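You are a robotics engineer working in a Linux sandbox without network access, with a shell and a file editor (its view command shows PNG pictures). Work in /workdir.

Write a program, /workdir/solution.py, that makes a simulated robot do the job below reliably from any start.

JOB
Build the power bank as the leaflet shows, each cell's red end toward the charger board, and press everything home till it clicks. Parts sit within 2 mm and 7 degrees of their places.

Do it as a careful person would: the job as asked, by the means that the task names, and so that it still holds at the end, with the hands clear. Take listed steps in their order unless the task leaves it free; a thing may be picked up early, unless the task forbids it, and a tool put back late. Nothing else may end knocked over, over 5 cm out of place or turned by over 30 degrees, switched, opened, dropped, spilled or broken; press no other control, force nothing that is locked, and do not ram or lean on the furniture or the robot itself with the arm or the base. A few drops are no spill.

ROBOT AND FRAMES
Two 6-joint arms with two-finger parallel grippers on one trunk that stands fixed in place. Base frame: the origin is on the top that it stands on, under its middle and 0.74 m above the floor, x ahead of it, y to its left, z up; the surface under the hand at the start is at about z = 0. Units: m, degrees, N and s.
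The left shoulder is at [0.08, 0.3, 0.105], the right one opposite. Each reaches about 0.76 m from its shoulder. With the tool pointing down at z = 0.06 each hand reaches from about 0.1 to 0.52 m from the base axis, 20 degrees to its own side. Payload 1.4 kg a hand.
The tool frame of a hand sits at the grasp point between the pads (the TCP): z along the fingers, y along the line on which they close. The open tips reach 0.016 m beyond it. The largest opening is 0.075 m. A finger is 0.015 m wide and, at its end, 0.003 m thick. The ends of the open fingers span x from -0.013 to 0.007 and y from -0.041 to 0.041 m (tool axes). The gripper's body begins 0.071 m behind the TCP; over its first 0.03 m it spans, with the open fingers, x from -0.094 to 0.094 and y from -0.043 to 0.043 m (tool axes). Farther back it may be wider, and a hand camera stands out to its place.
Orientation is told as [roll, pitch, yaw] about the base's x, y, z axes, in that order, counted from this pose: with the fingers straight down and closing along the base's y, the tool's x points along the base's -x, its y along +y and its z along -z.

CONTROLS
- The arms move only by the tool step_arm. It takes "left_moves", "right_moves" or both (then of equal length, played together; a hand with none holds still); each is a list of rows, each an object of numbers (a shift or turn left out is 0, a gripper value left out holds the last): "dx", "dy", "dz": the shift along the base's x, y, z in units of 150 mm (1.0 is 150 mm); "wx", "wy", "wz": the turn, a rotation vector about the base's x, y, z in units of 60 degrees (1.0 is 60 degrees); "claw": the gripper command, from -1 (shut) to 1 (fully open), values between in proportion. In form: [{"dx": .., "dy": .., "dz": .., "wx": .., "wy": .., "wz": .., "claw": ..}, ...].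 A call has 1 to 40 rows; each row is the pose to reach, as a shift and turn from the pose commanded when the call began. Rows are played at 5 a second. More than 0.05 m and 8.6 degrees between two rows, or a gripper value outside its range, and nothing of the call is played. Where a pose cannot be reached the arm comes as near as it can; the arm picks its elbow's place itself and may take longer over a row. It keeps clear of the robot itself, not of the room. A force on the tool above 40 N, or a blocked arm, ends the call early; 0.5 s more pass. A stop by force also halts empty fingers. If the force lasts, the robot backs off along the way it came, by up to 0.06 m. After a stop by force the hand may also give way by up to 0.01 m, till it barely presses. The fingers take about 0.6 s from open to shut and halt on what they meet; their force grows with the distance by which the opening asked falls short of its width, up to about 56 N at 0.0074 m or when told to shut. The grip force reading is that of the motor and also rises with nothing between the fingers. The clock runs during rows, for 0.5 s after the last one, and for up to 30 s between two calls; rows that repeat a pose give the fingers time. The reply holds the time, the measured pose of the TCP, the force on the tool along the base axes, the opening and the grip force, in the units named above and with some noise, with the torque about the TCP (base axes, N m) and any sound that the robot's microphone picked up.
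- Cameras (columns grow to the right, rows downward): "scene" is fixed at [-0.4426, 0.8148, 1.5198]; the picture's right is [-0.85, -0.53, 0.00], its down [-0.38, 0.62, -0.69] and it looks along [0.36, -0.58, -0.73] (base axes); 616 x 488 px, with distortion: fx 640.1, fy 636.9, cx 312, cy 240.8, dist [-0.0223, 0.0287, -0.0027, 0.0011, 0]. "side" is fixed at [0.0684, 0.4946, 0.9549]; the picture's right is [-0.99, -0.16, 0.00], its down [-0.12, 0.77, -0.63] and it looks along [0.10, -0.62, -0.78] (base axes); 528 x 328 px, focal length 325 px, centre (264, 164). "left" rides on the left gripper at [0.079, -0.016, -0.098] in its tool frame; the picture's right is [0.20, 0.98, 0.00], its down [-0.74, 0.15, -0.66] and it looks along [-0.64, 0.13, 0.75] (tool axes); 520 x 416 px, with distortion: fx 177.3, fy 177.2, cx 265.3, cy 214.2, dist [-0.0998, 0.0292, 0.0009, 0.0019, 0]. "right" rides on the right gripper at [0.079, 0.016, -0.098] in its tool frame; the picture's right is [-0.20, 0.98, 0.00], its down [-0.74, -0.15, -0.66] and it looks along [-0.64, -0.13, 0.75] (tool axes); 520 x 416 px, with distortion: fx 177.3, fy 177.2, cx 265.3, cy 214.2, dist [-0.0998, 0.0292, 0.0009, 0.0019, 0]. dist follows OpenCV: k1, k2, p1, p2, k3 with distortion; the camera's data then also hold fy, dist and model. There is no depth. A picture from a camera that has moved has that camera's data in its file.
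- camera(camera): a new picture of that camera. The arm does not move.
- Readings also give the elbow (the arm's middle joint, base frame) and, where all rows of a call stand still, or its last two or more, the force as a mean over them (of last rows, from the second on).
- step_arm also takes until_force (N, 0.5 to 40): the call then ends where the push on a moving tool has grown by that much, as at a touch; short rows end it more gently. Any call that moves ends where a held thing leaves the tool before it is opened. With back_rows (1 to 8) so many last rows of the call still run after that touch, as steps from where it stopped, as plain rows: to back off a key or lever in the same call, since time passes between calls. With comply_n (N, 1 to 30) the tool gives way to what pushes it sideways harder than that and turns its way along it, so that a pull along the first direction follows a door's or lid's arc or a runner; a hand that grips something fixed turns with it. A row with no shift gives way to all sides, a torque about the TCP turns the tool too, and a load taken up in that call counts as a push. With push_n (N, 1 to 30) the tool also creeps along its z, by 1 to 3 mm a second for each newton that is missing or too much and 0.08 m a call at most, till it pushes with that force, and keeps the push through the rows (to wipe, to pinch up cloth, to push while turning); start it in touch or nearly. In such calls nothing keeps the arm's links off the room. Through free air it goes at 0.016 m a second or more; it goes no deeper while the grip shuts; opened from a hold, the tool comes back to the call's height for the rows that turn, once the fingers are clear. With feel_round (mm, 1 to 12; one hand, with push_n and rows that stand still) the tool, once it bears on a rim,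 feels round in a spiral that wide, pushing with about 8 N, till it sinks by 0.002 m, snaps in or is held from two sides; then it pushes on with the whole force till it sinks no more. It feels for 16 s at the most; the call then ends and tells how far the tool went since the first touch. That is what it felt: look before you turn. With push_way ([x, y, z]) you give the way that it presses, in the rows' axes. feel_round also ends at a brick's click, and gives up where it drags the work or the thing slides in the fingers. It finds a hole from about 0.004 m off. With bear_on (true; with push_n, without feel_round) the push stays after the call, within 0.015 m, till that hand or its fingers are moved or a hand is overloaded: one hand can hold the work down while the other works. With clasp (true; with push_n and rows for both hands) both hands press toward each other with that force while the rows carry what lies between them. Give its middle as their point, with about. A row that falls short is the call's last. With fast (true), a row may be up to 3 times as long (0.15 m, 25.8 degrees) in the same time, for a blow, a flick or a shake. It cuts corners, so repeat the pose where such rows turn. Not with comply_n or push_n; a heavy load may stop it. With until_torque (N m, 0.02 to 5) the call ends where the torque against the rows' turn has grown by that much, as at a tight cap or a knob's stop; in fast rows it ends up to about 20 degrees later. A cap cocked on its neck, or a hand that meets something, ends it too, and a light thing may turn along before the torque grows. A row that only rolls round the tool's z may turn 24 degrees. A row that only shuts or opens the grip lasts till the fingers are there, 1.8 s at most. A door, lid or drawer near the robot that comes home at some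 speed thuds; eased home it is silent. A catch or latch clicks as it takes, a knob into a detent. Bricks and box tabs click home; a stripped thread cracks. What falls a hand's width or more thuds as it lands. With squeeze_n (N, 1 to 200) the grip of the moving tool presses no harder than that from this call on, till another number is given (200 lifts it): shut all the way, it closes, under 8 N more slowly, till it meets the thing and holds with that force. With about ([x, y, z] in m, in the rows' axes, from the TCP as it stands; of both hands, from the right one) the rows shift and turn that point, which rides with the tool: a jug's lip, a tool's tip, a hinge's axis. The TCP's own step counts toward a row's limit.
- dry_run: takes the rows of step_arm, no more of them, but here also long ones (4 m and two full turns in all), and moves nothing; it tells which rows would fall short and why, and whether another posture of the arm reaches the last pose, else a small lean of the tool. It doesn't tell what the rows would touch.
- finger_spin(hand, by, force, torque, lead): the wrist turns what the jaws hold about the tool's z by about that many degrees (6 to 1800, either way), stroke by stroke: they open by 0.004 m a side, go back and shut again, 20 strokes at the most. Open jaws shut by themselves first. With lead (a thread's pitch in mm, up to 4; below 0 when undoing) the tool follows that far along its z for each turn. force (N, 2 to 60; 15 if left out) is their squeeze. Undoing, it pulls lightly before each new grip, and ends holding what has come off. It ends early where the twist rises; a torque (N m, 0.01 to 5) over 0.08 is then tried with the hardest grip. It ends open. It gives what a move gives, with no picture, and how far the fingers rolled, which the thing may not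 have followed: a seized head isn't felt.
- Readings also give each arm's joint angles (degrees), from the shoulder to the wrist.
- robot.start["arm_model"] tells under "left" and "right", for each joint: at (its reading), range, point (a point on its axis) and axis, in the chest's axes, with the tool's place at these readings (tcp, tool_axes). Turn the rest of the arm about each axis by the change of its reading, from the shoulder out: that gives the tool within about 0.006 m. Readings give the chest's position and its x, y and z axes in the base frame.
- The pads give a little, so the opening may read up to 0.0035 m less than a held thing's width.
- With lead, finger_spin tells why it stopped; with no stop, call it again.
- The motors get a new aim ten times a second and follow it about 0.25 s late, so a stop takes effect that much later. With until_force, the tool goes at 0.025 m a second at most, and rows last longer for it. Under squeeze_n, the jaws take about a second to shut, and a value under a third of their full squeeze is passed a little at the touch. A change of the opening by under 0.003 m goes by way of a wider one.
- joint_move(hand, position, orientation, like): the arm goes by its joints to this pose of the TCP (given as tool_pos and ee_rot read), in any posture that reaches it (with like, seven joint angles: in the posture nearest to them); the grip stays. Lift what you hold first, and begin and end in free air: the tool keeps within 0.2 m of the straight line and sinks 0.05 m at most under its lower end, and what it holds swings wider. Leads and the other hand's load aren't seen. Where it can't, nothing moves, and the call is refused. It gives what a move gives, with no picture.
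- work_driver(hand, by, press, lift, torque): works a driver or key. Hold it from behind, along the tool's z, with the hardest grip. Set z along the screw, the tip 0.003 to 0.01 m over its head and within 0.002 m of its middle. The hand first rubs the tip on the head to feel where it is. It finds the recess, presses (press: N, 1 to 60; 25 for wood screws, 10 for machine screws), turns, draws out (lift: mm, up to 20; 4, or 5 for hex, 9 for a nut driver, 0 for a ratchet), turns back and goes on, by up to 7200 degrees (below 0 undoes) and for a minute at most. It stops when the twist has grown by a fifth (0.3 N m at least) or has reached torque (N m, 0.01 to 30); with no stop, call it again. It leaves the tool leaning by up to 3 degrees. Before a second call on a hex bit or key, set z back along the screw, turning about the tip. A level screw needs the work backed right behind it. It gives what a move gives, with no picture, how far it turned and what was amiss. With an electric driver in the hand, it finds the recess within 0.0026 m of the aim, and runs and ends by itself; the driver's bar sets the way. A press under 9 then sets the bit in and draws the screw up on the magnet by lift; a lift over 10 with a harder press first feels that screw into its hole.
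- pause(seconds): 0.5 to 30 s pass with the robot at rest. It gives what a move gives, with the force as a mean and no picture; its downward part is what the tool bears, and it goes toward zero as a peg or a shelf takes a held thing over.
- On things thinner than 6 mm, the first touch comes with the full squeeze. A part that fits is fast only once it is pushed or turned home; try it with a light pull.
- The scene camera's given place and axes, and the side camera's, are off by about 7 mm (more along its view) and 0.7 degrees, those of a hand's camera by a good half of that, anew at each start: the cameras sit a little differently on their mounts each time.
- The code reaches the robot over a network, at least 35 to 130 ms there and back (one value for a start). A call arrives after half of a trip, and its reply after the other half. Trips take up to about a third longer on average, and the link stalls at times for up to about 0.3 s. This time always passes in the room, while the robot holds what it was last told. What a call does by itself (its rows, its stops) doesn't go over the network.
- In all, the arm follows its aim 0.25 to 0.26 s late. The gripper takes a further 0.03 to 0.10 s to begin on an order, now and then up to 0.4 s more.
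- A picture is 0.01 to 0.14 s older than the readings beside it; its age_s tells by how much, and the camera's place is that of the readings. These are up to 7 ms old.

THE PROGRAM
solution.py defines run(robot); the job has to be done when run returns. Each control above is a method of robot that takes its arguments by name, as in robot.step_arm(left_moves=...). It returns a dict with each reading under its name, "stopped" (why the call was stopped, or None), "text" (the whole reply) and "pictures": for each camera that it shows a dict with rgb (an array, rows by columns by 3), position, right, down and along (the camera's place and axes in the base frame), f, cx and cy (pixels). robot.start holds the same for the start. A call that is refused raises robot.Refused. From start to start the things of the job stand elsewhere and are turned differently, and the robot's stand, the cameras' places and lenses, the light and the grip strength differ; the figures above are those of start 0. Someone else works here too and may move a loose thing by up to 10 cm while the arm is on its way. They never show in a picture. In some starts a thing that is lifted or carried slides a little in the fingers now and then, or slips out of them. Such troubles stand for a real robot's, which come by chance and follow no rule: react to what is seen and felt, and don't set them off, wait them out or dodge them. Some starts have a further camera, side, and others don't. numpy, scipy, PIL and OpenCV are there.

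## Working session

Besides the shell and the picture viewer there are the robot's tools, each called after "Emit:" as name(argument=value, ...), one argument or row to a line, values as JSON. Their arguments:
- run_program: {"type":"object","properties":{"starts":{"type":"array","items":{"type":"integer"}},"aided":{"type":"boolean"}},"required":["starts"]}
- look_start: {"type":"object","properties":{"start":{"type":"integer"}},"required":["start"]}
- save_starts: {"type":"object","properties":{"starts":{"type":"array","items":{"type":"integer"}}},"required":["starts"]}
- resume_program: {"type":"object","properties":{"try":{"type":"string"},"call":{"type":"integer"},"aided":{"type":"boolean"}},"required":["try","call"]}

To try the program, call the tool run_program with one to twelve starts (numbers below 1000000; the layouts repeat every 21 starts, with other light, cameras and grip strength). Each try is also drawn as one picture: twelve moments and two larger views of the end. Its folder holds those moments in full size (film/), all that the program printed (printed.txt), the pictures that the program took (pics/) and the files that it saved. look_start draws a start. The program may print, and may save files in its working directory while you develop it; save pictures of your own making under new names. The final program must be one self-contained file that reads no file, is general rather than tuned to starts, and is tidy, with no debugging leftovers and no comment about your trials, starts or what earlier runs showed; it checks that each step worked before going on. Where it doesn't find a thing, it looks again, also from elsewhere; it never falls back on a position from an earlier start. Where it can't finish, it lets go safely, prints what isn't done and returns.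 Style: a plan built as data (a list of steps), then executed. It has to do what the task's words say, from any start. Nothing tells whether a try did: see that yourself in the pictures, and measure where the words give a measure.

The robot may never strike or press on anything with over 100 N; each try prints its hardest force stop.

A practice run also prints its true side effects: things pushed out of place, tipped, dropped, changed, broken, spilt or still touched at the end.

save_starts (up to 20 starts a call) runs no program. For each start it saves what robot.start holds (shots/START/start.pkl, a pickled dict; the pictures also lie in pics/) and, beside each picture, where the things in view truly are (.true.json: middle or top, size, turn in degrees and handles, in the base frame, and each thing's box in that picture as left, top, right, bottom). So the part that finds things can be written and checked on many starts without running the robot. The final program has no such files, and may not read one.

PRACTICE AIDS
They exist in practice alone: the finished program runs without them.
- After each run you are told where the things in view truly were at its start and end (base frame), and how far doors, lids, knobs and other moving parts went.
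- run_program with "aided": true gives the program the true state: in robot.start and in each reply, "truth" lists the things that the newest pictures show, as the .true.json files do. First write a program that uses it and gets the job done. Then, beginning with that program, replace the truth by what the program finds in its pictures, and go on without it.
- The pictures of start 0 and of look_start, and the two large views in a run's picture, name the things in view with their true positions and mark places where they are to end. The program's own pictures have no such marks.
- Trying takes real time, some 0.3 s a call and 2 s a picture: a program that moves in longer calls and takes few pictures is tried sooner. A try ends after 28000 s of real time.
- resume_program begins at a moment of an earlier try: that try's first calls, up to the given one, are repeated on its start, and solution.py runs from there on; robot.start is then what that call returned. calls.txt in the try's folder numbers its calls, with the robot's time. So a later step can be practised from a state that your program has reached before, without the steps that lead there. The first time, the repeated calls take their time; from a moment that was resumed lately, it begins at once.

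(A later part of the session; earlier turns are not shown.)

```bash
cd /workdir; cat src/i_work.py src/j_plan.py; cat w/hook.py; cat w/sol_drop.py; cat w/sol_explore.py
```

```text
# ---------------------------------------------------------------- the work

SQUEEZE = 15
SHELL_SIDES = Edges.joined(rectangle((-89, 89), (-34, 34), 5, 'white', 5)).points


@dataclass
class Step:
    """A part to put in.

    place: its seat in the shell's frame.
    stages: the poses, counted from the seat, through which it goes in; the first is clear of everything.
    presses: the points of it to press on, each with these forces (N) in turn.
    clicks: whether it clicks when it is home.
    peeps: how far aside to hold it for a look at the shell.
    """
    name: str
    kind: str
    place: tuple
    stages: list
    presses: list
    forces: tuple
    clicks: bool = True
    peeps: tuple = (0,)


class Builder(Bench):
    """Fetches the parts, puts them in and presses them home."""

    def __init__(self, robot, todo):
        super().__init__(robot, todo)
        self.placed, self.crowded, self.taken_from = False, False, None
        self.fumbles = self.clicks = 0

    def landings(self, step, hold, grip):
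        return landings(self.room, step.kind, hold, grip, [self.seat(step) @ stage for stage in step.stages], self.assembly())

    def turn_for(self, step, hold, grip):
        """The turn with which a part that is held so can go to its seat, or None."""
        for _, turn in self.landings(step, hold, grip)[:3]:
            if self.can_reach(*(self.seat(step) @ step.stages[k] @ turn @ hold for k in (0, -1))):
                return turn
        return None

    def has_headroom(self, hand):
        """Whether the hand's body is over bare table wherever it comes as low as the holders."""
        balls = carry(hand, HAND_BALLS[headroom(hand) < 18, :3])
        return all(self.bare[length((TABLE - ball)[..., :2]) < 22].all() for ball in balls)

    def options(self, part, step):
        """Picks of the part, the easiest first: the cost, the pick, and how often the part has to be laid down on its way."""
        def rate(cost, pick):
            key = pick.hold.tobytes()
            if key not in costs:
                costs[key] = min((cost for cost, _ in self.landings(step, pick.hold, pick.grip)), default=np.inf)
            stops = 0 if costs[key] < np.inf else max(stops_for(part.kind, pick.hold), pick.stops)
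            cost += RESTAGING * (stops - pick.stops) if stops else costs[key]
            cost += 3 * sum(np.allclose(pick.reach, reach) for reach in part.tried)
            return [(cost, pick, stops)] if stops < 4 and self.has_headroom(part.pose @ pick.reach) else []

        costs = {}
        return cheapest_first(picks(self.room, part.kind, part.pose, self.others(part)), rate)

    def lies_on_seat(self, part, step, height=3):
        error = min((offset(twin, self.seat(step)) for twin in twins(step.kind, part.pose)), key=length)
        return part.kind == step.kind and length(error[:2]) < 1.8 and error[2] < height and length(error[3:]) < 9

    def check_fallen_in(self, part):
        """A part that has fallen onto its own seat is left there, and so is one that has clicked into a later seat."""
        for step in self.todo if self.arm.clicks > self.clicks else self.todo[:1]:
            if part.strayed and self.fumbles < 3 and self.lies_on_seat(part, step):
                self.todo.sort(key=lambda other: other is not step)
                self.loose.remove(part)
                self.placed = True
                raise Trouble(f'the {part.kind} has fallen onto a seat')

    def choose(self, step):
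        """Finds a part for the step and looks at it closely; returns that part, its fit, and how to pick it."""
        for _ in range(8):
            part = self.find(step.kind)
            if fit := self.locate(part):
                self.check_fallen_in(part)
                for _, pick, stops in itertools.islice(self.options(part, step), 100):
                    if (self.can_reach(part.pose @ pick.reach, opening=pick.opening) and
                            (stops or self.turn_for(step, pick.hold, pick.grip) is not None)):
                        part.tried.append(pick.reach)
                        return part, fit, pick
                gap = SHAPES[part.kind].distance(carry(inverse(part.pose) @ self.shell, SHELL_SIDES)).min()
                if gap < 12 and not self.in_shell(part.middle):
                    self.crowded = True
                    raise Trouble(f'the {part.kind} lies too close to the shell')
                part.spurned = True
        raise Missing(f'no {step.kind} was found that can be reached')

    def is_handy(self, shell, limit):
        """Whether the arm's strain stays under the limit at all the seats still to fill, with the shell lying so."""
        return all(any(self.room.strain(seat @ grip.hold(), load_of(grip.width, step.kind, grip.hold())) < limit
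                       for seat in twins(step.kind, shell @ frame(step.place))
                       for grip in GRIPS[step.kind] if grip.fits and not grip.cost) for step in self.todo)

    def choose_shell(self, step):
        """If the shell lies awkwardly or in the way, and there is a better place: the shell, its fit, and how to pick it."""
        if self.crowded or not self.is_handy(self.shell, 2.6):
            self.crowded = False
            self.find_shell()
            shell = Part('shell', self.shell)
            for _, pick in itertools.islice(picks(self.room, 'shell', self.shell, self.others(shell)), 12):
                if (self.can_reach(self.shell @ pick.reach, opening=75) and
                        self.resting_place(step, shell, pick.hold, pick.grip) is not None):
                    return shell, Fit(self.shell, ARM_SLACK), pick
        return None

    def close_in(self, part, far, pick):
        """Brings the open fingers to just over the part, and sights it from there."""
        def near():
            top = carry(part.pose, SHAPES[part.kind].corners)[:, 2].max()
            return drawn_back(part.pose @ pick.reach, load_of(pick.opening), top + 7)

        self.travel(near() @ frame((0, 0, -12)), pick.opening)
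        for _ in range(3):
            self.arm.settle(near(), within=1.2)
            view = self.look()
            doubt = far.doubt + ARM_SLACK * (1, 1, 0.1, 0, 0, 1)
            close = view.fit(LOOKS[part.kind], far.pose, doubt, self.others(part), reach=3)
            if close.seen > 0.3 and close.support < 0.3:
                raise Trouble(f'the {part.kind} has moved')
            if close.support > 0.68:
                part.pose = close.pose
            if length((inverse(view.hand) @ near())[:2, 3]) < 1.8:
                break

    def gripping(self, grip):
        return max(1.5, grip.width - 4.5) < self.arm.opening

    def pick_up(self, part, pick):
        arm, hand, roomy = self.arm, part.pose @ pick.reach, pick.opening > pick.grip.width + 7
        arm.glide(hand, pace=6, shake=0.6 * roomy)
        arm.make_up(hand, 1.6)
        if pick.grip.width < 6:
            arm.grip(pick.grip.width + 1.3, SQUEEZE)
        arm.grip(0, SQUEEZE)
        part.strayed, self.taken_from = True, hand
        if not self.gripping(pick.grip) or arm.opening > pick.widest:
            arm.grip(pick.opening)
            raise Trouble(f'the grip on the {part.kind} failed')
        slip = (inverse(hand) @ arm.pose)[:3, 3] * (1, 0, 1)
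        self.loose = [other for other in self.loose if other is not part]
        self.held, self.grip, self.fumbles = Part(part.kind, inverse(pick.hold @ frame(slip))), pick.grip, 0
        arm.glide(raised(hand, 12))

    def bare_poses(self, kind, rest):
        """Poses in which a thing would lie on bare table with room all round, the handiest first."""
        spots = TABLE[::3, ::3]
        shell = SHAPES['shell'].distance(carry(inverse(self.shell), TABLE))
        free = self.bare | (shell < 8) if kind == 'shell' else self.bare & (shell > 0)
        for part in self.loose:
            if part.worth:
                free &= SHAPES[part.kind].distance(carry(inverse(part.pose), TABLE + (0, 0, part.middle[2]))) > 2
        room = 5 * cv2.distanceTransform(np.pad(free, 1).astype(np.uint8), cv2.DIST_L2, 5)[1:-1, 1:-1]
        turns, costs = [frame(turn=(0, 0, yaw)) @ rest for yaw in range(0, 360, 15)], []
        for turn in turns:
            outline = cv2.convexHull(np.rint(carry(turn, SHAPES[kind].corners)[:, 1::-1] / 5).astype(np.int32) + 20)
            margin = cv2.erode(room, cv2.fillConvexPoly(np.zeros((41, 41), np.uint8), outline, 1))[::3, ::3]
            out = spots - self.arm.chain.foot
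            cost = np.abs(length(out) - 250) / 60 + np.abs(unit(out) @ turn[:3, 0]) / 2
            if kind == 'shell':
                cost += length(spots - self.shell[:3, 3]) / 60 + angle_between(turn[:3, 0], self.shell[:3, 0]) / 90
            costs.append(np.where((margin > 12) & (spots[..., 1] < -20), cost + np.maximum(25 - margin, 0) / 5, np.inf))
        for index in np.argsort(costs, axis=None)[:np.isfinite(costs).sum()]:
            k, i, j = np.unravel_index(index, np.shape(costs))
            yield frame(spots[i, j]) @ turns[k]

    def resting_place(self, step, thing, hold, grip):
        """A pose on the bare table for a thing that is held so, if possible one that takes the work further; or None."""
        def within_reach(pose):
            hand = pose @ hold
            return (self.room.strain(hand, load) < limit and self.room.strain(drawn_back(hand, load, CRUISE), load) < limit and
                    finger_room(hand, (opening,), self.others(thing)) > 2 and self.has_headroom(hand))

        def helps(pose):
            if thing.kind == 'shell':
                return self.is_handy(pose, 1.8)
            return next(self.options(Part(thing.kind, laid_flat(pose)), step), [np.inf])[-1] < stops

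        load, opening = load_of(grip.width, thing.kind, hold), min(grip.width + 10, 75)
        for rest, stops in rests(thing.kind, hold):
            limit = 4 if tilt(rest @ hold) < 30 else 12
            poses, others = itertools.tee(filter(within_reach, itertools.islice(self.bare_poses(thing.kind, rest), 3000)))
            poses = itertools.chain(filter(helps, itertools.islice(poses, 1000 if thing.kind == 'shell' else 60)), others if self.held else ())
            for pose in itertools.islice(poses, 12):
                if self.can_reach(pose @ hold, opening=opening):
                    return pose
        return None

    def put_down(self, step):
        """Lays the held thing on the table."""
        kind = self.held.kind
        for _ in range(5):
            if (pose := self.resting_place(step, self.held, inverse(self.held.pose), self.grip)) is None:
                break
            self.travel(raised(pose @ inverse(self.held.pose), CRUISE))
            view = self.look()
            self.sight_held(view, GRIPPED)
            under = carry(pose, SHAPES[kind].corners) * (1, 1, 0)
            shown = view.shows_table(under[view.in_sight(under, self.in_hand(view))])
            if not len(shown) or shown.mean() > 0.8:
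                hand = pose @ inverse(self.held.pose)
                hand = raised(hand, max(0, 0.5 - finger_room(hand, (self.grip.width,), [], 0)))
                self.arm.settle(raised(hand, 6), within=1.5)
                self.arm.glide(hand, pace=4)
                self.arm.grip(self.grip.width + 10)
                self.leave(laid_flat(pose))
                return self.withdraw(hand)
            self.votes[0, length((TABLE - pose[:3, 3])[..., :2]) < 20] = 1
        raise Trouble(f'there is no room to lay the {kind} down')

    def leave(self, pose):
        """Takes note that the thing that was held now lies at about this pose."""
        if self.held.kind == 'shell':
            self.shell = levelled(pose)
        else:
            self.loose.append(Part(self.held.kind, pose, 20, strayed=True))
        self.held = None

    def withdraw(self, hand):
        self.arm.glide(drawn_back(hand, self.load(), 36))

    def fetch(self, step):
        """Gets a part into the hand so that it can go to its seat; returns its turn there."""
        for _ in range(5):
            if not self.held:
                part, far, pick = self.choose_shell(step) or self.choose(step)
                self.close_in(part, far, pick)
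                self.pick_up(part, pick)
            if self.held.kind == step.kind and (turn := self.turn_for(step, inverse(self.held.pose), self.grip)) is not None:
                return turn
            self.put_down(step)
        raise Trouble(f'the {step.kind} cannot be turned to suit its seat')

    def hand_at(self, step, stage, turn):
        """The hand's pose for a stage of the step, as low as the fingers have room to go."""
        hand = self.seat(step) @ stage @ turn @ inverse(self.held.pose)
        return raised(hand, min(22, drop_height(hand, self.grip, self.assembly())))

    def peep(self, step, turn, aside):
        """Carries the part over the shell, and sights both; returns the shell's pose."""
        for _ in range(3):
            hand = self.hand_at(step, frame((0, aside, 0)) @ step.stages[0], turn)
            self.travel(raised(hand, max(0, CRUISE - 2 - carry(hand, self.load())[:, 2].min())))
            view = self.look()
            if not self.sight_held(view, GRIPPED):
                raise Trouble(f'the {step.kind} is not where it was gripped')
            if self.sight_shell(view):
                return self.shell
            self.find_shell()
        raise Trouble('the shell is not seen from over the seat')

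    def align(self, step, turn):
        """Brings the held part to just over its seat."""
        poses = []
        for aside in step.peeps:
            with contextlib.suppress(Unreachable):
                poses.append(self.peep(step, turn, aside))
        if not poses or length(offset(poses[0], poses[-1])) > 5:
            raise Trouble('the shell has moved')
        self.shell = nudged(poses[0], offset(poses[-1], poses[0]) / 2)
        for _ in range(5):
            self.arm.settle(self.hand_at(step, step.stages[0], turn), within=0.5)
            view = self.look()
            if not self.sight_held(view, STEADY) or not (any(step.peeps) or self.sight_shell(view)):
                raise Trouble(f'the {step.kind} or the shell has moved')
            if length(offset(view.hand, self.hand_at(step, step.stages[0], turn))[:2]) < 0.6:
                break

    def lower(self, hand):
        """Moves the held part on in short stretches, shaking it in; tells whether it got there."""
        start = self.arm.chain.pose(self.arm.goal)
        way = offset(hand, start)
        for share in np.linspace(0, 1, int(length(way[:3]) / 8) + 2)[1:]:
            pose = nudged(start, share * way)
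            for shake in (0.6, 1):
                self.arm.glide(pose, pace=4, shake=shake)
                if self.arm.pose[2, 3] - pose[2, 3] < 3:
                    break
            else:
                return False
        return True

    def kept_in_grip(self):
        """Whether the held part has stayed put between the pads, as far as a picture tells."""
< truncated lines 291-361 >
...      self.arm.pops = 0

    def examine(self, step):
        """Looks at a part that was not felt to go home; tells whether it is home all the same.

        Unless it lies well and is worth pressing again, it counts as loose.
        """
        if step.kind != 'lid':
            self.find_shell()
        part = Part(step.kind, self.seat(step), 20, strayed=True)
        self.loose.append(part)
        self.fumbles += 1
        self.placed = bool(self.locate(part)) and self.lies_on_seat(part, step) and (self.fumbles < 3 or not step.clicks)
        if self.placed:
            self.loose.remove(part)
        return self.placed and not step.clicks

    def recover(self):
        """After a mishap: rises clear and finds the arm's aim again; notes a part that is lost, or needs a new grip."""
        arm, hand = self.arm, self.arm.pose
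        with contextlib.suppress(Trouble):
            arm.grip(0 if self.held or arm.opening < 1.5 else arm.opening + 3)
        with contextlib.suppress(Trouble):
            arm.settle(drawn_back(hand, self.load(), CRUISE), within=1, tries=4)
        self.fumbles += 1
        if self.held and not self.gripping(self.grip):
            pose = laid_flat(hand @ self.held.pose)
            self.leave(raised(pose, 11 * self.in_shell(pose[:3, 3]) - underside(self.held.kind, pose)))
        elif self.held and self.fumbles > 2:
            self.grip = replace(self.grip, fits=False)

    def do_next(self):
        """Carries the next step out, trying again after each mishap; returns that step."""
        self.placed, self.clicks, patience = False, self.arm.clicks, 12
        while patience > 0:
            step, patience = self.todo[0], patience - 1
            try:
                if not self.placed:
                    turn = self.fetch(step)
                    self.clicks = self.arm.clicks
                    self.insert(step, turn)
                if self.fasten(step) or self.examine(step):
                    self.done.append(self.todo.pop(0))
                    self.mend()
                    return step
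            except Trouble as trouble:
                print(f'{step.name}: {trouble}')
                patience -= 3 * isinstance(trouble, Missing)
                self.recover()
        raise Trouble(f'the {step.name} could not be put in')

    def stand_clear(self):
        """Lays down what the hand still holds, if need be where it came from, and lifts the hand away."""
        if self.held:
            with contextlib.suppress(Trouble):
                self.put_down(self.todo[0])
        if self.held:
            with contextlib.suppress(Trouble):
                self.travel(raised(self.taken_from, 1))
                self.arm.grip(self.grip.width + 6)
                self.held = None
        with contextlib.suppress(Trouble):
            next(self.looks_from([raised(pose, 30) for pose in self.outlooks(FIRST_LOOKS)]), None)


# ---------------------------------------------------------------- the plan

GENTLY = (3, 5, 6.5, 8, 9, 10, 11, 12, 13, 14.5, 16, 18)
FIRMLY = (4, 8, 12, 16, 20, 24)


def straight_down(height):
    return [frame((0, 0, height)), frame()]


def one_end_first(way):
    """A cell has little room between the strips: one end dips in and slides up to its strip, then the rest follows."""
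    return [frame((way * x, 0, z), (0, way * 8, 0)) for x, z in ((-3, 24.5), (-3, 14.5), (2, 14.5), (2, 5))]


def turned_in(way, beyond):
    """A strip only just fits between the walls: it enters turned, is squared up, and slides that way to its backing."""
    start, end = -14 * way, beyond * way
    return [frame((x, 0, z), (0, 0, yaw)) for x, z, yaw in ((start, 24, 22), (start, 9.8, 22), (end, 9.8, 0), (end / 2, 0, 0))]


def make_plan():
    """The leaflet's steps, in its order."""
    plan = [Step('charger board', 'board', (-73.7, 0, 8.4), straight_down(20), [(0, 3, 1.6), (-4.5, 21, 7.3)], FIRMLY),
            Step('button cap', 'cap', (-68.3, -11.3, 12.7), [frame((0, 0, z)) for z in (9, 0.8, 2.4)], [(0, 0, 15)], GENTLY),
            Step('display', 'display', (-73.6, 3, 9.6), straight_down(19), [(0, 0, 15.2)], GENTLY)]
    plan += [Step(kind, kind, (x, 0, 3.9), turned_in(way, beyond), [(-5 * way, y, 17) for y in (20, -20)], (4, 7), clicks=False)
             for kind, x, way, beyond in (('red strip', -56, -1, 1.2), ('yellow strip', 14, 0, 0), ('black strip', 84, 1, 1.7))]
    plan += [Step(f'{lane} cell of the {row} row', 'cell', (x, y, 12.9), one_end_first(way), [(0, 0, 9)], FIRMLY)
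             for row, x, way in (('first', -21, -1), ('second', 49, 1))
             for lane, y in (('middle', 0), ('right', -22.05), ('left', 22.05))]
    plan += [Step(f'{row} strap', 'strap', (x, 0, 17.7), straight_down(10), [(0, y, 6) for y in (0, 22, -22)], FIRMLY)
             for row, x in (('first', -21), ('second', 49))]
    return plan + [Step('lid', 'lid', (0, 0, 21), straight_down(9), [(0, 0, 5.4), (-50, 0, 5.4), (60, 0, 5.4)], FIRMLY,
                        peeps=(45, -45))]


def run(robot):
    plan = make_plan()
    builder = Builder(robot, plan)
    try:
        builder.get_bearings()
        while plan:
            print(f'{builder.do_next().name}: in place')
    except (Trouble, robot.Refused) as trouble:
        print(f'Stopped: {trouble}. Not done: {", ".join(step.name for step in plan)}.')
    builder.stand_clear()
"""Development harness: logging, checkpoints, overlays."""
import sys; sys.path.insert(0,'/workdir/w')
import pickle, time, os, traceback
import bank
from bank import *
np.set_printoptions(precision=2,suppress=True,linewidth=200)
class Proxy:
    def __init__(s,robot,n=0): s.r=robot; s.n=n; s.start=robot.start; s.Refused=robot.Refused; s.t=0; s.truth=None
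    def step_arm(s,**k):
        if s.n>LIMIT[0] or time.process_time()>1200: raise RuntimeError('too many calls')
        s.n+=1; r=s.r.step_arm(**k); s.t=r['t']; s.last=r
        s.odd(r)
        return r
    def odd(s,r):
        extra=[l for l in r['text'].split('\n') if not l.startswith(('left_','right_','chest','t:','truth','right joints allow','left joints allow','stops so far','head pan')) and l.strip()]
        if r.get('stopped') or extra: log('   !!',r.get('stopped'),extra[:4])
    def camera(s,**k):
        s.n+=1; r=s.r.camera(**k); s.lastcam=r; s.truth=r.get('truth')
        if 'heard' in r['text']: log('  !! in camera call',[l for l in r['text'].split('\n') if 'heard' in l])
        return r
    def dry_run(s,**k):
        s.n+=1; r=s.r.dry_run(**k)
        if 'fall short' in r['text']: log('   ?? dry',len(k['right_moves']),r['text'].replace('\n',' ')[:230])
        if 'heard' in r['text']: log('  !! in dry run',r['text'])
        return r
    def pause(s,**k): s.n+=1; return s.r.pause(**k)
LIMIT=[2600]; RAW=[False]; P=[None]; DEPTH=[0]; F=[None]; VIEWS=[]
def log(*a):
    if P[0] is None: return
    if F[0] is None: F[0]=open('log.txt','w')
    print('[%d %.0fs]'%(P[0].n,P[0].t),*a,file=F[0],flush=True)
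def short(x):
    if isinstance(x,np.ndarray) and x.shape==(4,4): return 'P(%.1f,%.1f,%.1f h%.1f t%.1f)'%(*x[:3,3],heading(x[:3,0]),min(angle_between(x[:3,2],UP),angle_between(x[:3,2],-UP)))
    if isinstance(x,Part): return '%s@%s'%(x.kind,short(x.pose))
    if isinstance(x,Step): return x.name
    if isinstance(x,Posture): return '%s(%d)'%('askew' if x.askew else 'flat',len(x.sights))
    if isinstance(x,View): return 'v%d'%getattr(x,'n',-1)
    if isinstance(x,Pick): return 'Pick(%s y%d w%.0f o%.0f %s)'%(short(x.reach),x.grip.yaw,x.grip.width,x.opening,x.grip.tumble)
    if isinstance(x,Fit): return 'Fit(%s s%.2f v%.2f)'%(short(x.pose),x.support,x.seen)
    if isinstance(x,(list,tuple)): return '('+' '.join(short(i) for i in x[:6])+')' if len(x)<=6 else '[%d]'%len(x)
    if isinstance(x,np.ndarray): return str(x.round(2)) if x.size<=24 else 'arr'
    if isinstance(x,(float,np.floating)): return '%.2f'%x
    return str(x)[:40]
def trace(cls,name,after=None):
    if not hasattr(cls,name): return
    f=getattr(cls,name)
    def g(self,*a,**k):
        before=' '.join(short(x) for x in a)+' '+' '.join('%s=%s'%(n,short(x)) for n,x in k.items()); DEPTH[0]+=1
        try: r=f(self,*a,**k)
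        except Trouble as e:
            DEPTH[0]-=1; log(' '*DEPTH[0]+name,before,'TROUBLE',e); raise
        DEPTH[0]-=1; log(' '*DEPTH[0]+name,before,'->',short(r),after(self,a,k,r) if after else ''); return r
    setattr(cls,name,g)
_look=Bench.look
def look(self):
    v=_look(self); v.n=P[0].n; v.fits=[]; v.truth=P[0].truth; VIEWS.append(v); return v
Bench.look=look
_fit=View.fit
def fit(self,shape,*a,**k):
    f=_fit(self,shape,*a,**k)
    if hasattr(self,'fits'): self.fits.append(([n for n,s in [*SHAPES.items(),*LOOKS.items()] if s is shape][0],f))
    return f
View.fit=fit
def flush():
    for v in VIEWS:
        w=View(np.clip(v.rgb,0,255).round().astype(np.uint8),v.lens,v.joints,v.hand,v.mount,v.opening); w.n,w.fits,w.truth=v.n,v.fits,v.truth
        pickle.dump(w,open('v%d.pkl'%v.n,'wb'))
    VIEWS.clear()
def save(b,tag):
    r=b.robot; b.robot=b.arm.robot=None; pickle.dump((b,r.n),open('state_%s.pkl'%tag,'wb')); b.robot=b.arm.robot=r; flush(); log('=== SAVED',tag,'call',r.n)
def recal(b,run):
    import glob
    V=[pickle.load(open(f,'rb')) for f in sorted(glob.glob('/workdir/runs/%s/v*.pkl'%run))]
    for v in V: v.rgb=v.rgb.astype(np.float32)
    b.calibrate(V); b.loose=[p for p in b.loose if p.worth>.2]
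def start(robot,state=None):
    if state:
        b,n=pickle.load(open('/workdir/runs/'+state,'rb')); P[0]=b.robot=b.arm.robot=Proxy(robot,n); b.todo=make_plan()[len(b.done):]; b.fumbles=0; return b
    P[0]=Proxy(robot); return Builder(P[0],make_plan())
lastfit=lambda s,a,k,r: short(a[0].fits[-1][1]) if a[0].fits else ''
err=lambda s,a,k,r: 'err %s F %s'%(short(offset(s.pose,a[0])),short(s.force))
for n in ('choose','pick_up','align','insert','press','find','put_down','choose_shell','resting_place','seems_placed','recover','fetch','mend','fused','lower','find_shell','fasten','examine','kept_in_grip','stand_clear'): trace(Builder,n)
trace(Builder,'close_in',lambda s,a,k,r:'END '+short(VIEWS[-1].fits[-1][1])); trace(Bench,'locate',lambda s,a,k,r:versus(s,a[0].kind,a[0].pose) if r else '')
trace(Bench,'calibrate',lambda s,a,k,r:short(s.shell)+short(s.arm.chain.errors))
trace(Chain,'calibrate'); trace(Room,'measure',lambda s,a,k,r:short(s.wall)+short(s.stand)+str([(int(a),int(b)) for a,b in zip(s.leaflets,s.leaflets[1:]) if b-a>11]))
trace(Bench,'fit_mount',lambda s,a,k,r:short(offset(s.mount,s.given)))
trace(Bench,'get_bearings',lambda s,a,k,r:'\n'+'\n'.join('     %s %.2f'%(short(p),p.worth) for p in s.loose))
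trace(Bench,'sight_shell',lastfit); trace(Bench,'sight_held',lambda s,a,k,r:lastfit(s,a,k,r)+' held '+short(s.held.pose)+' '+versus(s,s.held.kind,a[0].hand@s.held.pose))
trace(Arm,'settle',err); trace(Arm,'make_up',err); trace(Arm,'glide',err); trace(Arm,'push',err); trace(Arm,'grip',lambda s,a,k,r:'%.1f at %s'%(s.opening,short(s.pose)))
NAME={'shell':'shell','lid':'bank lid','cell':'green cell','strap':'strap','board':'charger','display':'display','cap':'button cap','red strip':'red contact','yellow strip':'yellow contact','black strip':'black contact'}
def true_in_shell(kind,near,truth=None):
    truth=truth or P[0].truth or []; sh=[t for t in truth if 'bank shell' in t['name']]
    if not sh: return 'no shell'
    sh=sh[0]; S=frame(1000*np.array(sh['centre'])-(0,0,12),(0,0,sh['yaw']))
    c=[(carry(inverse(S),1000*np.array(t['centre'])),t) for t in truth if NAME[kind] in t['name']]
    if not c: return 'none'
    p,t=min(c,key=lambda x:length(x[0]-near)); return 'TRUE (%.1f,%.1f,%.1f) y%.0f t%.0f foot%.0f'%(*p,wrapped(t['yaw']-sh['yaw']),t['tilt'],1000*t['foot_top_z'][0])
def versus(b,kind,pose):
    if P[0] is None: return ''
    L=inverse(b.shell)@pose; m=carry(L,SHAPES[kind].middle)
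    return 'EST (%.1f,%.1f,%.1f) y%.0f t%.0f '%(*m,heading(L[:3,0]),angle_between(L[:3,2],UP))+true_in_shell(kind,m)
def guarded(f):
    def run(robot):
        t=time.time()
        try: f(robot)
        except Exception: log(traceback.format_exc()); print(traceback.format_exc()[-600:])
        flush(); print('calls',P[0].n,'sim %.0f real %.0f cpu %.0f'%(P[0].t,time.time()-t,time.process_time()))
    return run

def report(b):
    """True state of everything in the shell."""
    truth=P[0].truth or []; sh=[t for t in truth if 'bank shell' in t['name']]
    if not sh: return 'no shell'
    sh=sh[0]; S=frame(1000*np.array(sh['centre'])-(0,0,12),(0,0,sh['yaw'])); out=['shell %s %s'%(sh['centre'],sh['yaw'])]
    for t in truth:
        p=carry(inverse(S),1000*np.array(t['centre']))
        if t is not sh and abs(p[0])<100 and abs(p[1])<40: out.append('%s(%.0f,%.0f,%.0f y%.0f t%.0f)'%(t['name'].split()[-1] if 'strip' not in t['name'] else t['name'].split()[0],*p,wrapped(t['yaw']-sh['yaw']),t['tilt']))
    return ' '.join(out)
def explore(b,last=99,go_on=False):
    while b.todo and len(b.done)<=last:
        plan_drop(b)
        try: step=b.do_next()
        except Trouble as e:
            log('STEP FAILED',b.todo[0].name,e); save(b,'failed%d'%len(b.todo) if go_on else 'failed')
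            if not go_on or b.held: break
            k=b.todo.pop(0).kind; b.loose=[p for p in b.loose if not (p.kind==k and p.strayed)]; continue
        b.look(); log('STATE',step.name,report(b)); save(b,len(b.done))
    b.stand_clear(); b.look()
DROP={'odds':{},'when':None,'rng':np.random.default_rng(),'b':None}
def plan_drop(b):
    r=DROP['rng']; k=b.todo[0].kind; DROP['b']=b
    DROP['when']=None if r.random()>=DROP['odds'].get(k.split()[-1],0) else ('transit',r.uniform(.1,1)) if r.random()<.65 else ('hover',0)
def let_fall(arm,path):
    DROP['when']=None; log('FORCED DROP',DROP['b'].held.kind,short(arm.pose))
    arm.play(path,arm.opening+7); raise Trouble('the held thing left the tool')
_travel=Bench.travel
def travel(s,pose,opening=None):
    w=DROP['when']
    if w and w[0]=='transit' and s.held and s.held.kind!='shell':
        path=s.way(pose,opening); k=max(1,int(w[1]*(len(path)-1))); s.arm.play(path[:k]); let_fall(s.arm,(path[k:]+path[-1:]*3)[:3])
    _travel(s,pose,opening)
Bench.travel=travel
_settle=Arm.settle
def settle(s,pose,*a,**k):
    w=DROP['when']
    if w and w[0]=='hover' and DROP['b'].held:
        s.glide(nudged(pose,np.r_[DROP['rng'].normal(0,1.5,2),DROP['rng'].uniform(0,8),0,0,0])); let_fall(s,[s.goal]*3)
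    _settle(s,pose,*a,**k)
Arm.settle=settle
_recover=Builder.recover
def recover(s):
    log('MISHAP',sys.exc_info()[1]); _recover(s)
Builder.recover=recover
import sys; sys.path.insert(0,'/workdir/w')
from hook import *
@guarded
def run(robot):
    DROP['odds']=dict(board=.4,cap=.5,display=.5,strip=.35,cell=.3,strap=.4,lid=.7)
    b=start(robot); b.get_bearings(); save(b,0); explore(b,go_on=True)
import sys; sys.path.insert(0,'/workdir/w')
from hook import *
@guarded
def run(robot):
    b=start(robot); b.get_bearings(); save(b,0); explore(b)
```

```bash
cd /workdir; sed -n 285,365p src/i_work.py; cat w/t68.py; cat w/mk.sh
```

```text
            else:
                return False
        return True

    def kept_in_grip(self):
        """Whether the held part has stayed put between the pads, as far as a picture tells."""
        before = self.held.pose
        self.sight_held(self.look(), STEADY, self.assembly())
        change = offset(self.held.pose, before)
        return length(change[:3]) < 2.5 and length(change[3:]) < 6

    def insert(self, step, turn):
        self.align(step, turn)
        hands = [self.hand_at(step, stage, turn) for stage in step.stages[1:]]
        if not (all(map(self.lower, hands)) and self.kept_in_grip()) and self.arm.clicks <= self.clicks:
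            raise Trouble(f'the {step.kind} does not go in')
        self.held, self.placed = None, True
        self.arm.grip(self.grip.width + self.grip.slack)
        self.withdraw(hands[-1])

    def pressing_pose(self, step, point):
        """The shut hand on a point of the seated part; it keeps clear of the rest, and crosses a part that is thin."""
        def cost(hand):
            thin = np.ptp(carry(inverse(hand) @ self.seat(step), SHAPES[step.kind].corners)[:, 1]) < 6
            return (self.room.strain(hand, load_of(0)) + length(offset(hand, now)[3:]) / 60 + tilt(hand) / 6 +
                    9 * thin + 9 * (finger_room(hand, (0,), self.assembly()) < 0.3))

        now = self.arm.pose
        return min((self.seat(step) @ Grip(point, yaw, 0, -2).hold(pitch)
                    for yaw in range(0, 360, 90) for pitch in either_way((0, 12, 24))), key=cost)

    def press(self, step, point):
        """Presses on a point of the part with the shut fingertips, harder each time, until it clicks.

        Tells whether the fingertips met the part at the height that it has on its seat.
        """
        arm, hand, load = self.arm, self.pressing_pose(step, point), load_of(0)
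        near = drawn_back(hand, load, max(hand[2, 3] + 8, 31))
        if length(offset(near, arm.pose)[3:]) > 30:
            self.travel(drawn_back(hand, load, CRUISE), 0)
        arm.settle(near, 0, within=1)
        arm.glide(hand, pace=4)
        level = True
        for force in step.forces:
            if arm.clicks > self.clicks or not level:
                break
            arm.push(hand, force)
            level = -4.5 < arm.pose[2, 3] - hand[2, 3] < 3.5
        arm.play([arm.solve(hand)])
        self.withdraw(hand)
        return level

    def seems_placed(self, step):
        """Whether a picture leaves it likely that the part lies on its seat."""
        view = self.look()
        self.sight_shell(view)
        fit = view.fit(LOOKS[step.kind], self.seat(step), SEATED, self.assembly())
        return fit.support > 0.3 or fit.seen < 0.3

    def fasten(self, step):
        """Presses the placed part home; tells whether it is there."""
        level = all(self.arm.clicks > self.clicks or self.seems_placed(step) and self.press(step, point) for point in step.presses)
        return self.arm.clicks > self.clicks or level and not step.clicks

    def mend(self):
        """After a pop, presses on the seated parts again, the latest first, until the loose one has clicked back."""
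        for step in reversed(self.done):
            if self.arm.pops > 0 and step.clicks:
                self.clicks = self.arm.clicks
                try:
                    self.press(step, step.presses[-1])
                except Trouble:
                    self.recover()
                self.arm.pops -= self.arm.clicks - self.clicks
        if self.arm.pops > 0:
            print('A part has come loose and has not clicked back.')
        self.arm.pops = 0

    def examine(self, step):
        """Looks at a part that was not felt to go home; tells whether it is home all the same.

from data import *
import time,hook,sys
rng=np.random.default_rng(int(sys.argv[1]))
class R:
    def dry_run(s,**k): return {'text':''}
cases=[('yellow strip',FALLEN,4),('cap',FALLEN,1),('display',FALLEN,2),('display',frame(turn=(90,0,0)),2),('display',frame(turn=(180,0,0)),2)]
for d in sys.argv[2:]:
  for kind,lie,k in cases:
    b,n=bench_of('/workdir/runs/039_start'+d,0); b.robot=b.arm.robot=R(); plan=make_plan(); b.done=plan[:k]; b.todo=plan[k:]; step=plan[k]
    b.loose=[p for p in b.loose if p.kind not in [s.kind for s in plan[:k+1]]]
    if not b.is_handy(b.shell,2.6): continue
    rest=raised(lie,.7-underside(kind,lie)); poses=list(itertools.islice(b.bare_poses(kind,rest),0,20000,37))
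    pose=poses[rng.integers(len(poses))]; out=[]; t=time.time()
    for it in range(6):
        part=Part(kind,pose,9,True); o=next(b.options(part,step),None)
        if o is None: out.append('NO PICK'); break
        c,pick,stops=o; out.append('(%.0f,%.0f) w%.0f a%.0f s%d'%(*pose[:2,3],pick.grip.width,tilt(pose@pick.reach),stops))
        if not stops: break
        b.held=Part(kind,inverse(pick.hold)); b.grip=pick.grip
        p=b.resting_place(step,b.held,pick.hold,pick.grip); b.held=None
        if p is None: out.append('NO ROOM'); break
        out.append('b%.0f l%.0f f%.1f'%(tilt(p@pick.hold),length(offset(p,laid_flat(p))[3:]),finger_room(p@pick.hold,(pick.grip.width,),[],.7))); pose=laid_flat(p); pose=raised(pose,.7-underside(kind,pose))
    print(d,kind[:7],'%.0fs'%(time.time()-t),' | '.join(out),flush=True)
cat /workdir/src/*.py > /workdir/w/bank.py
```

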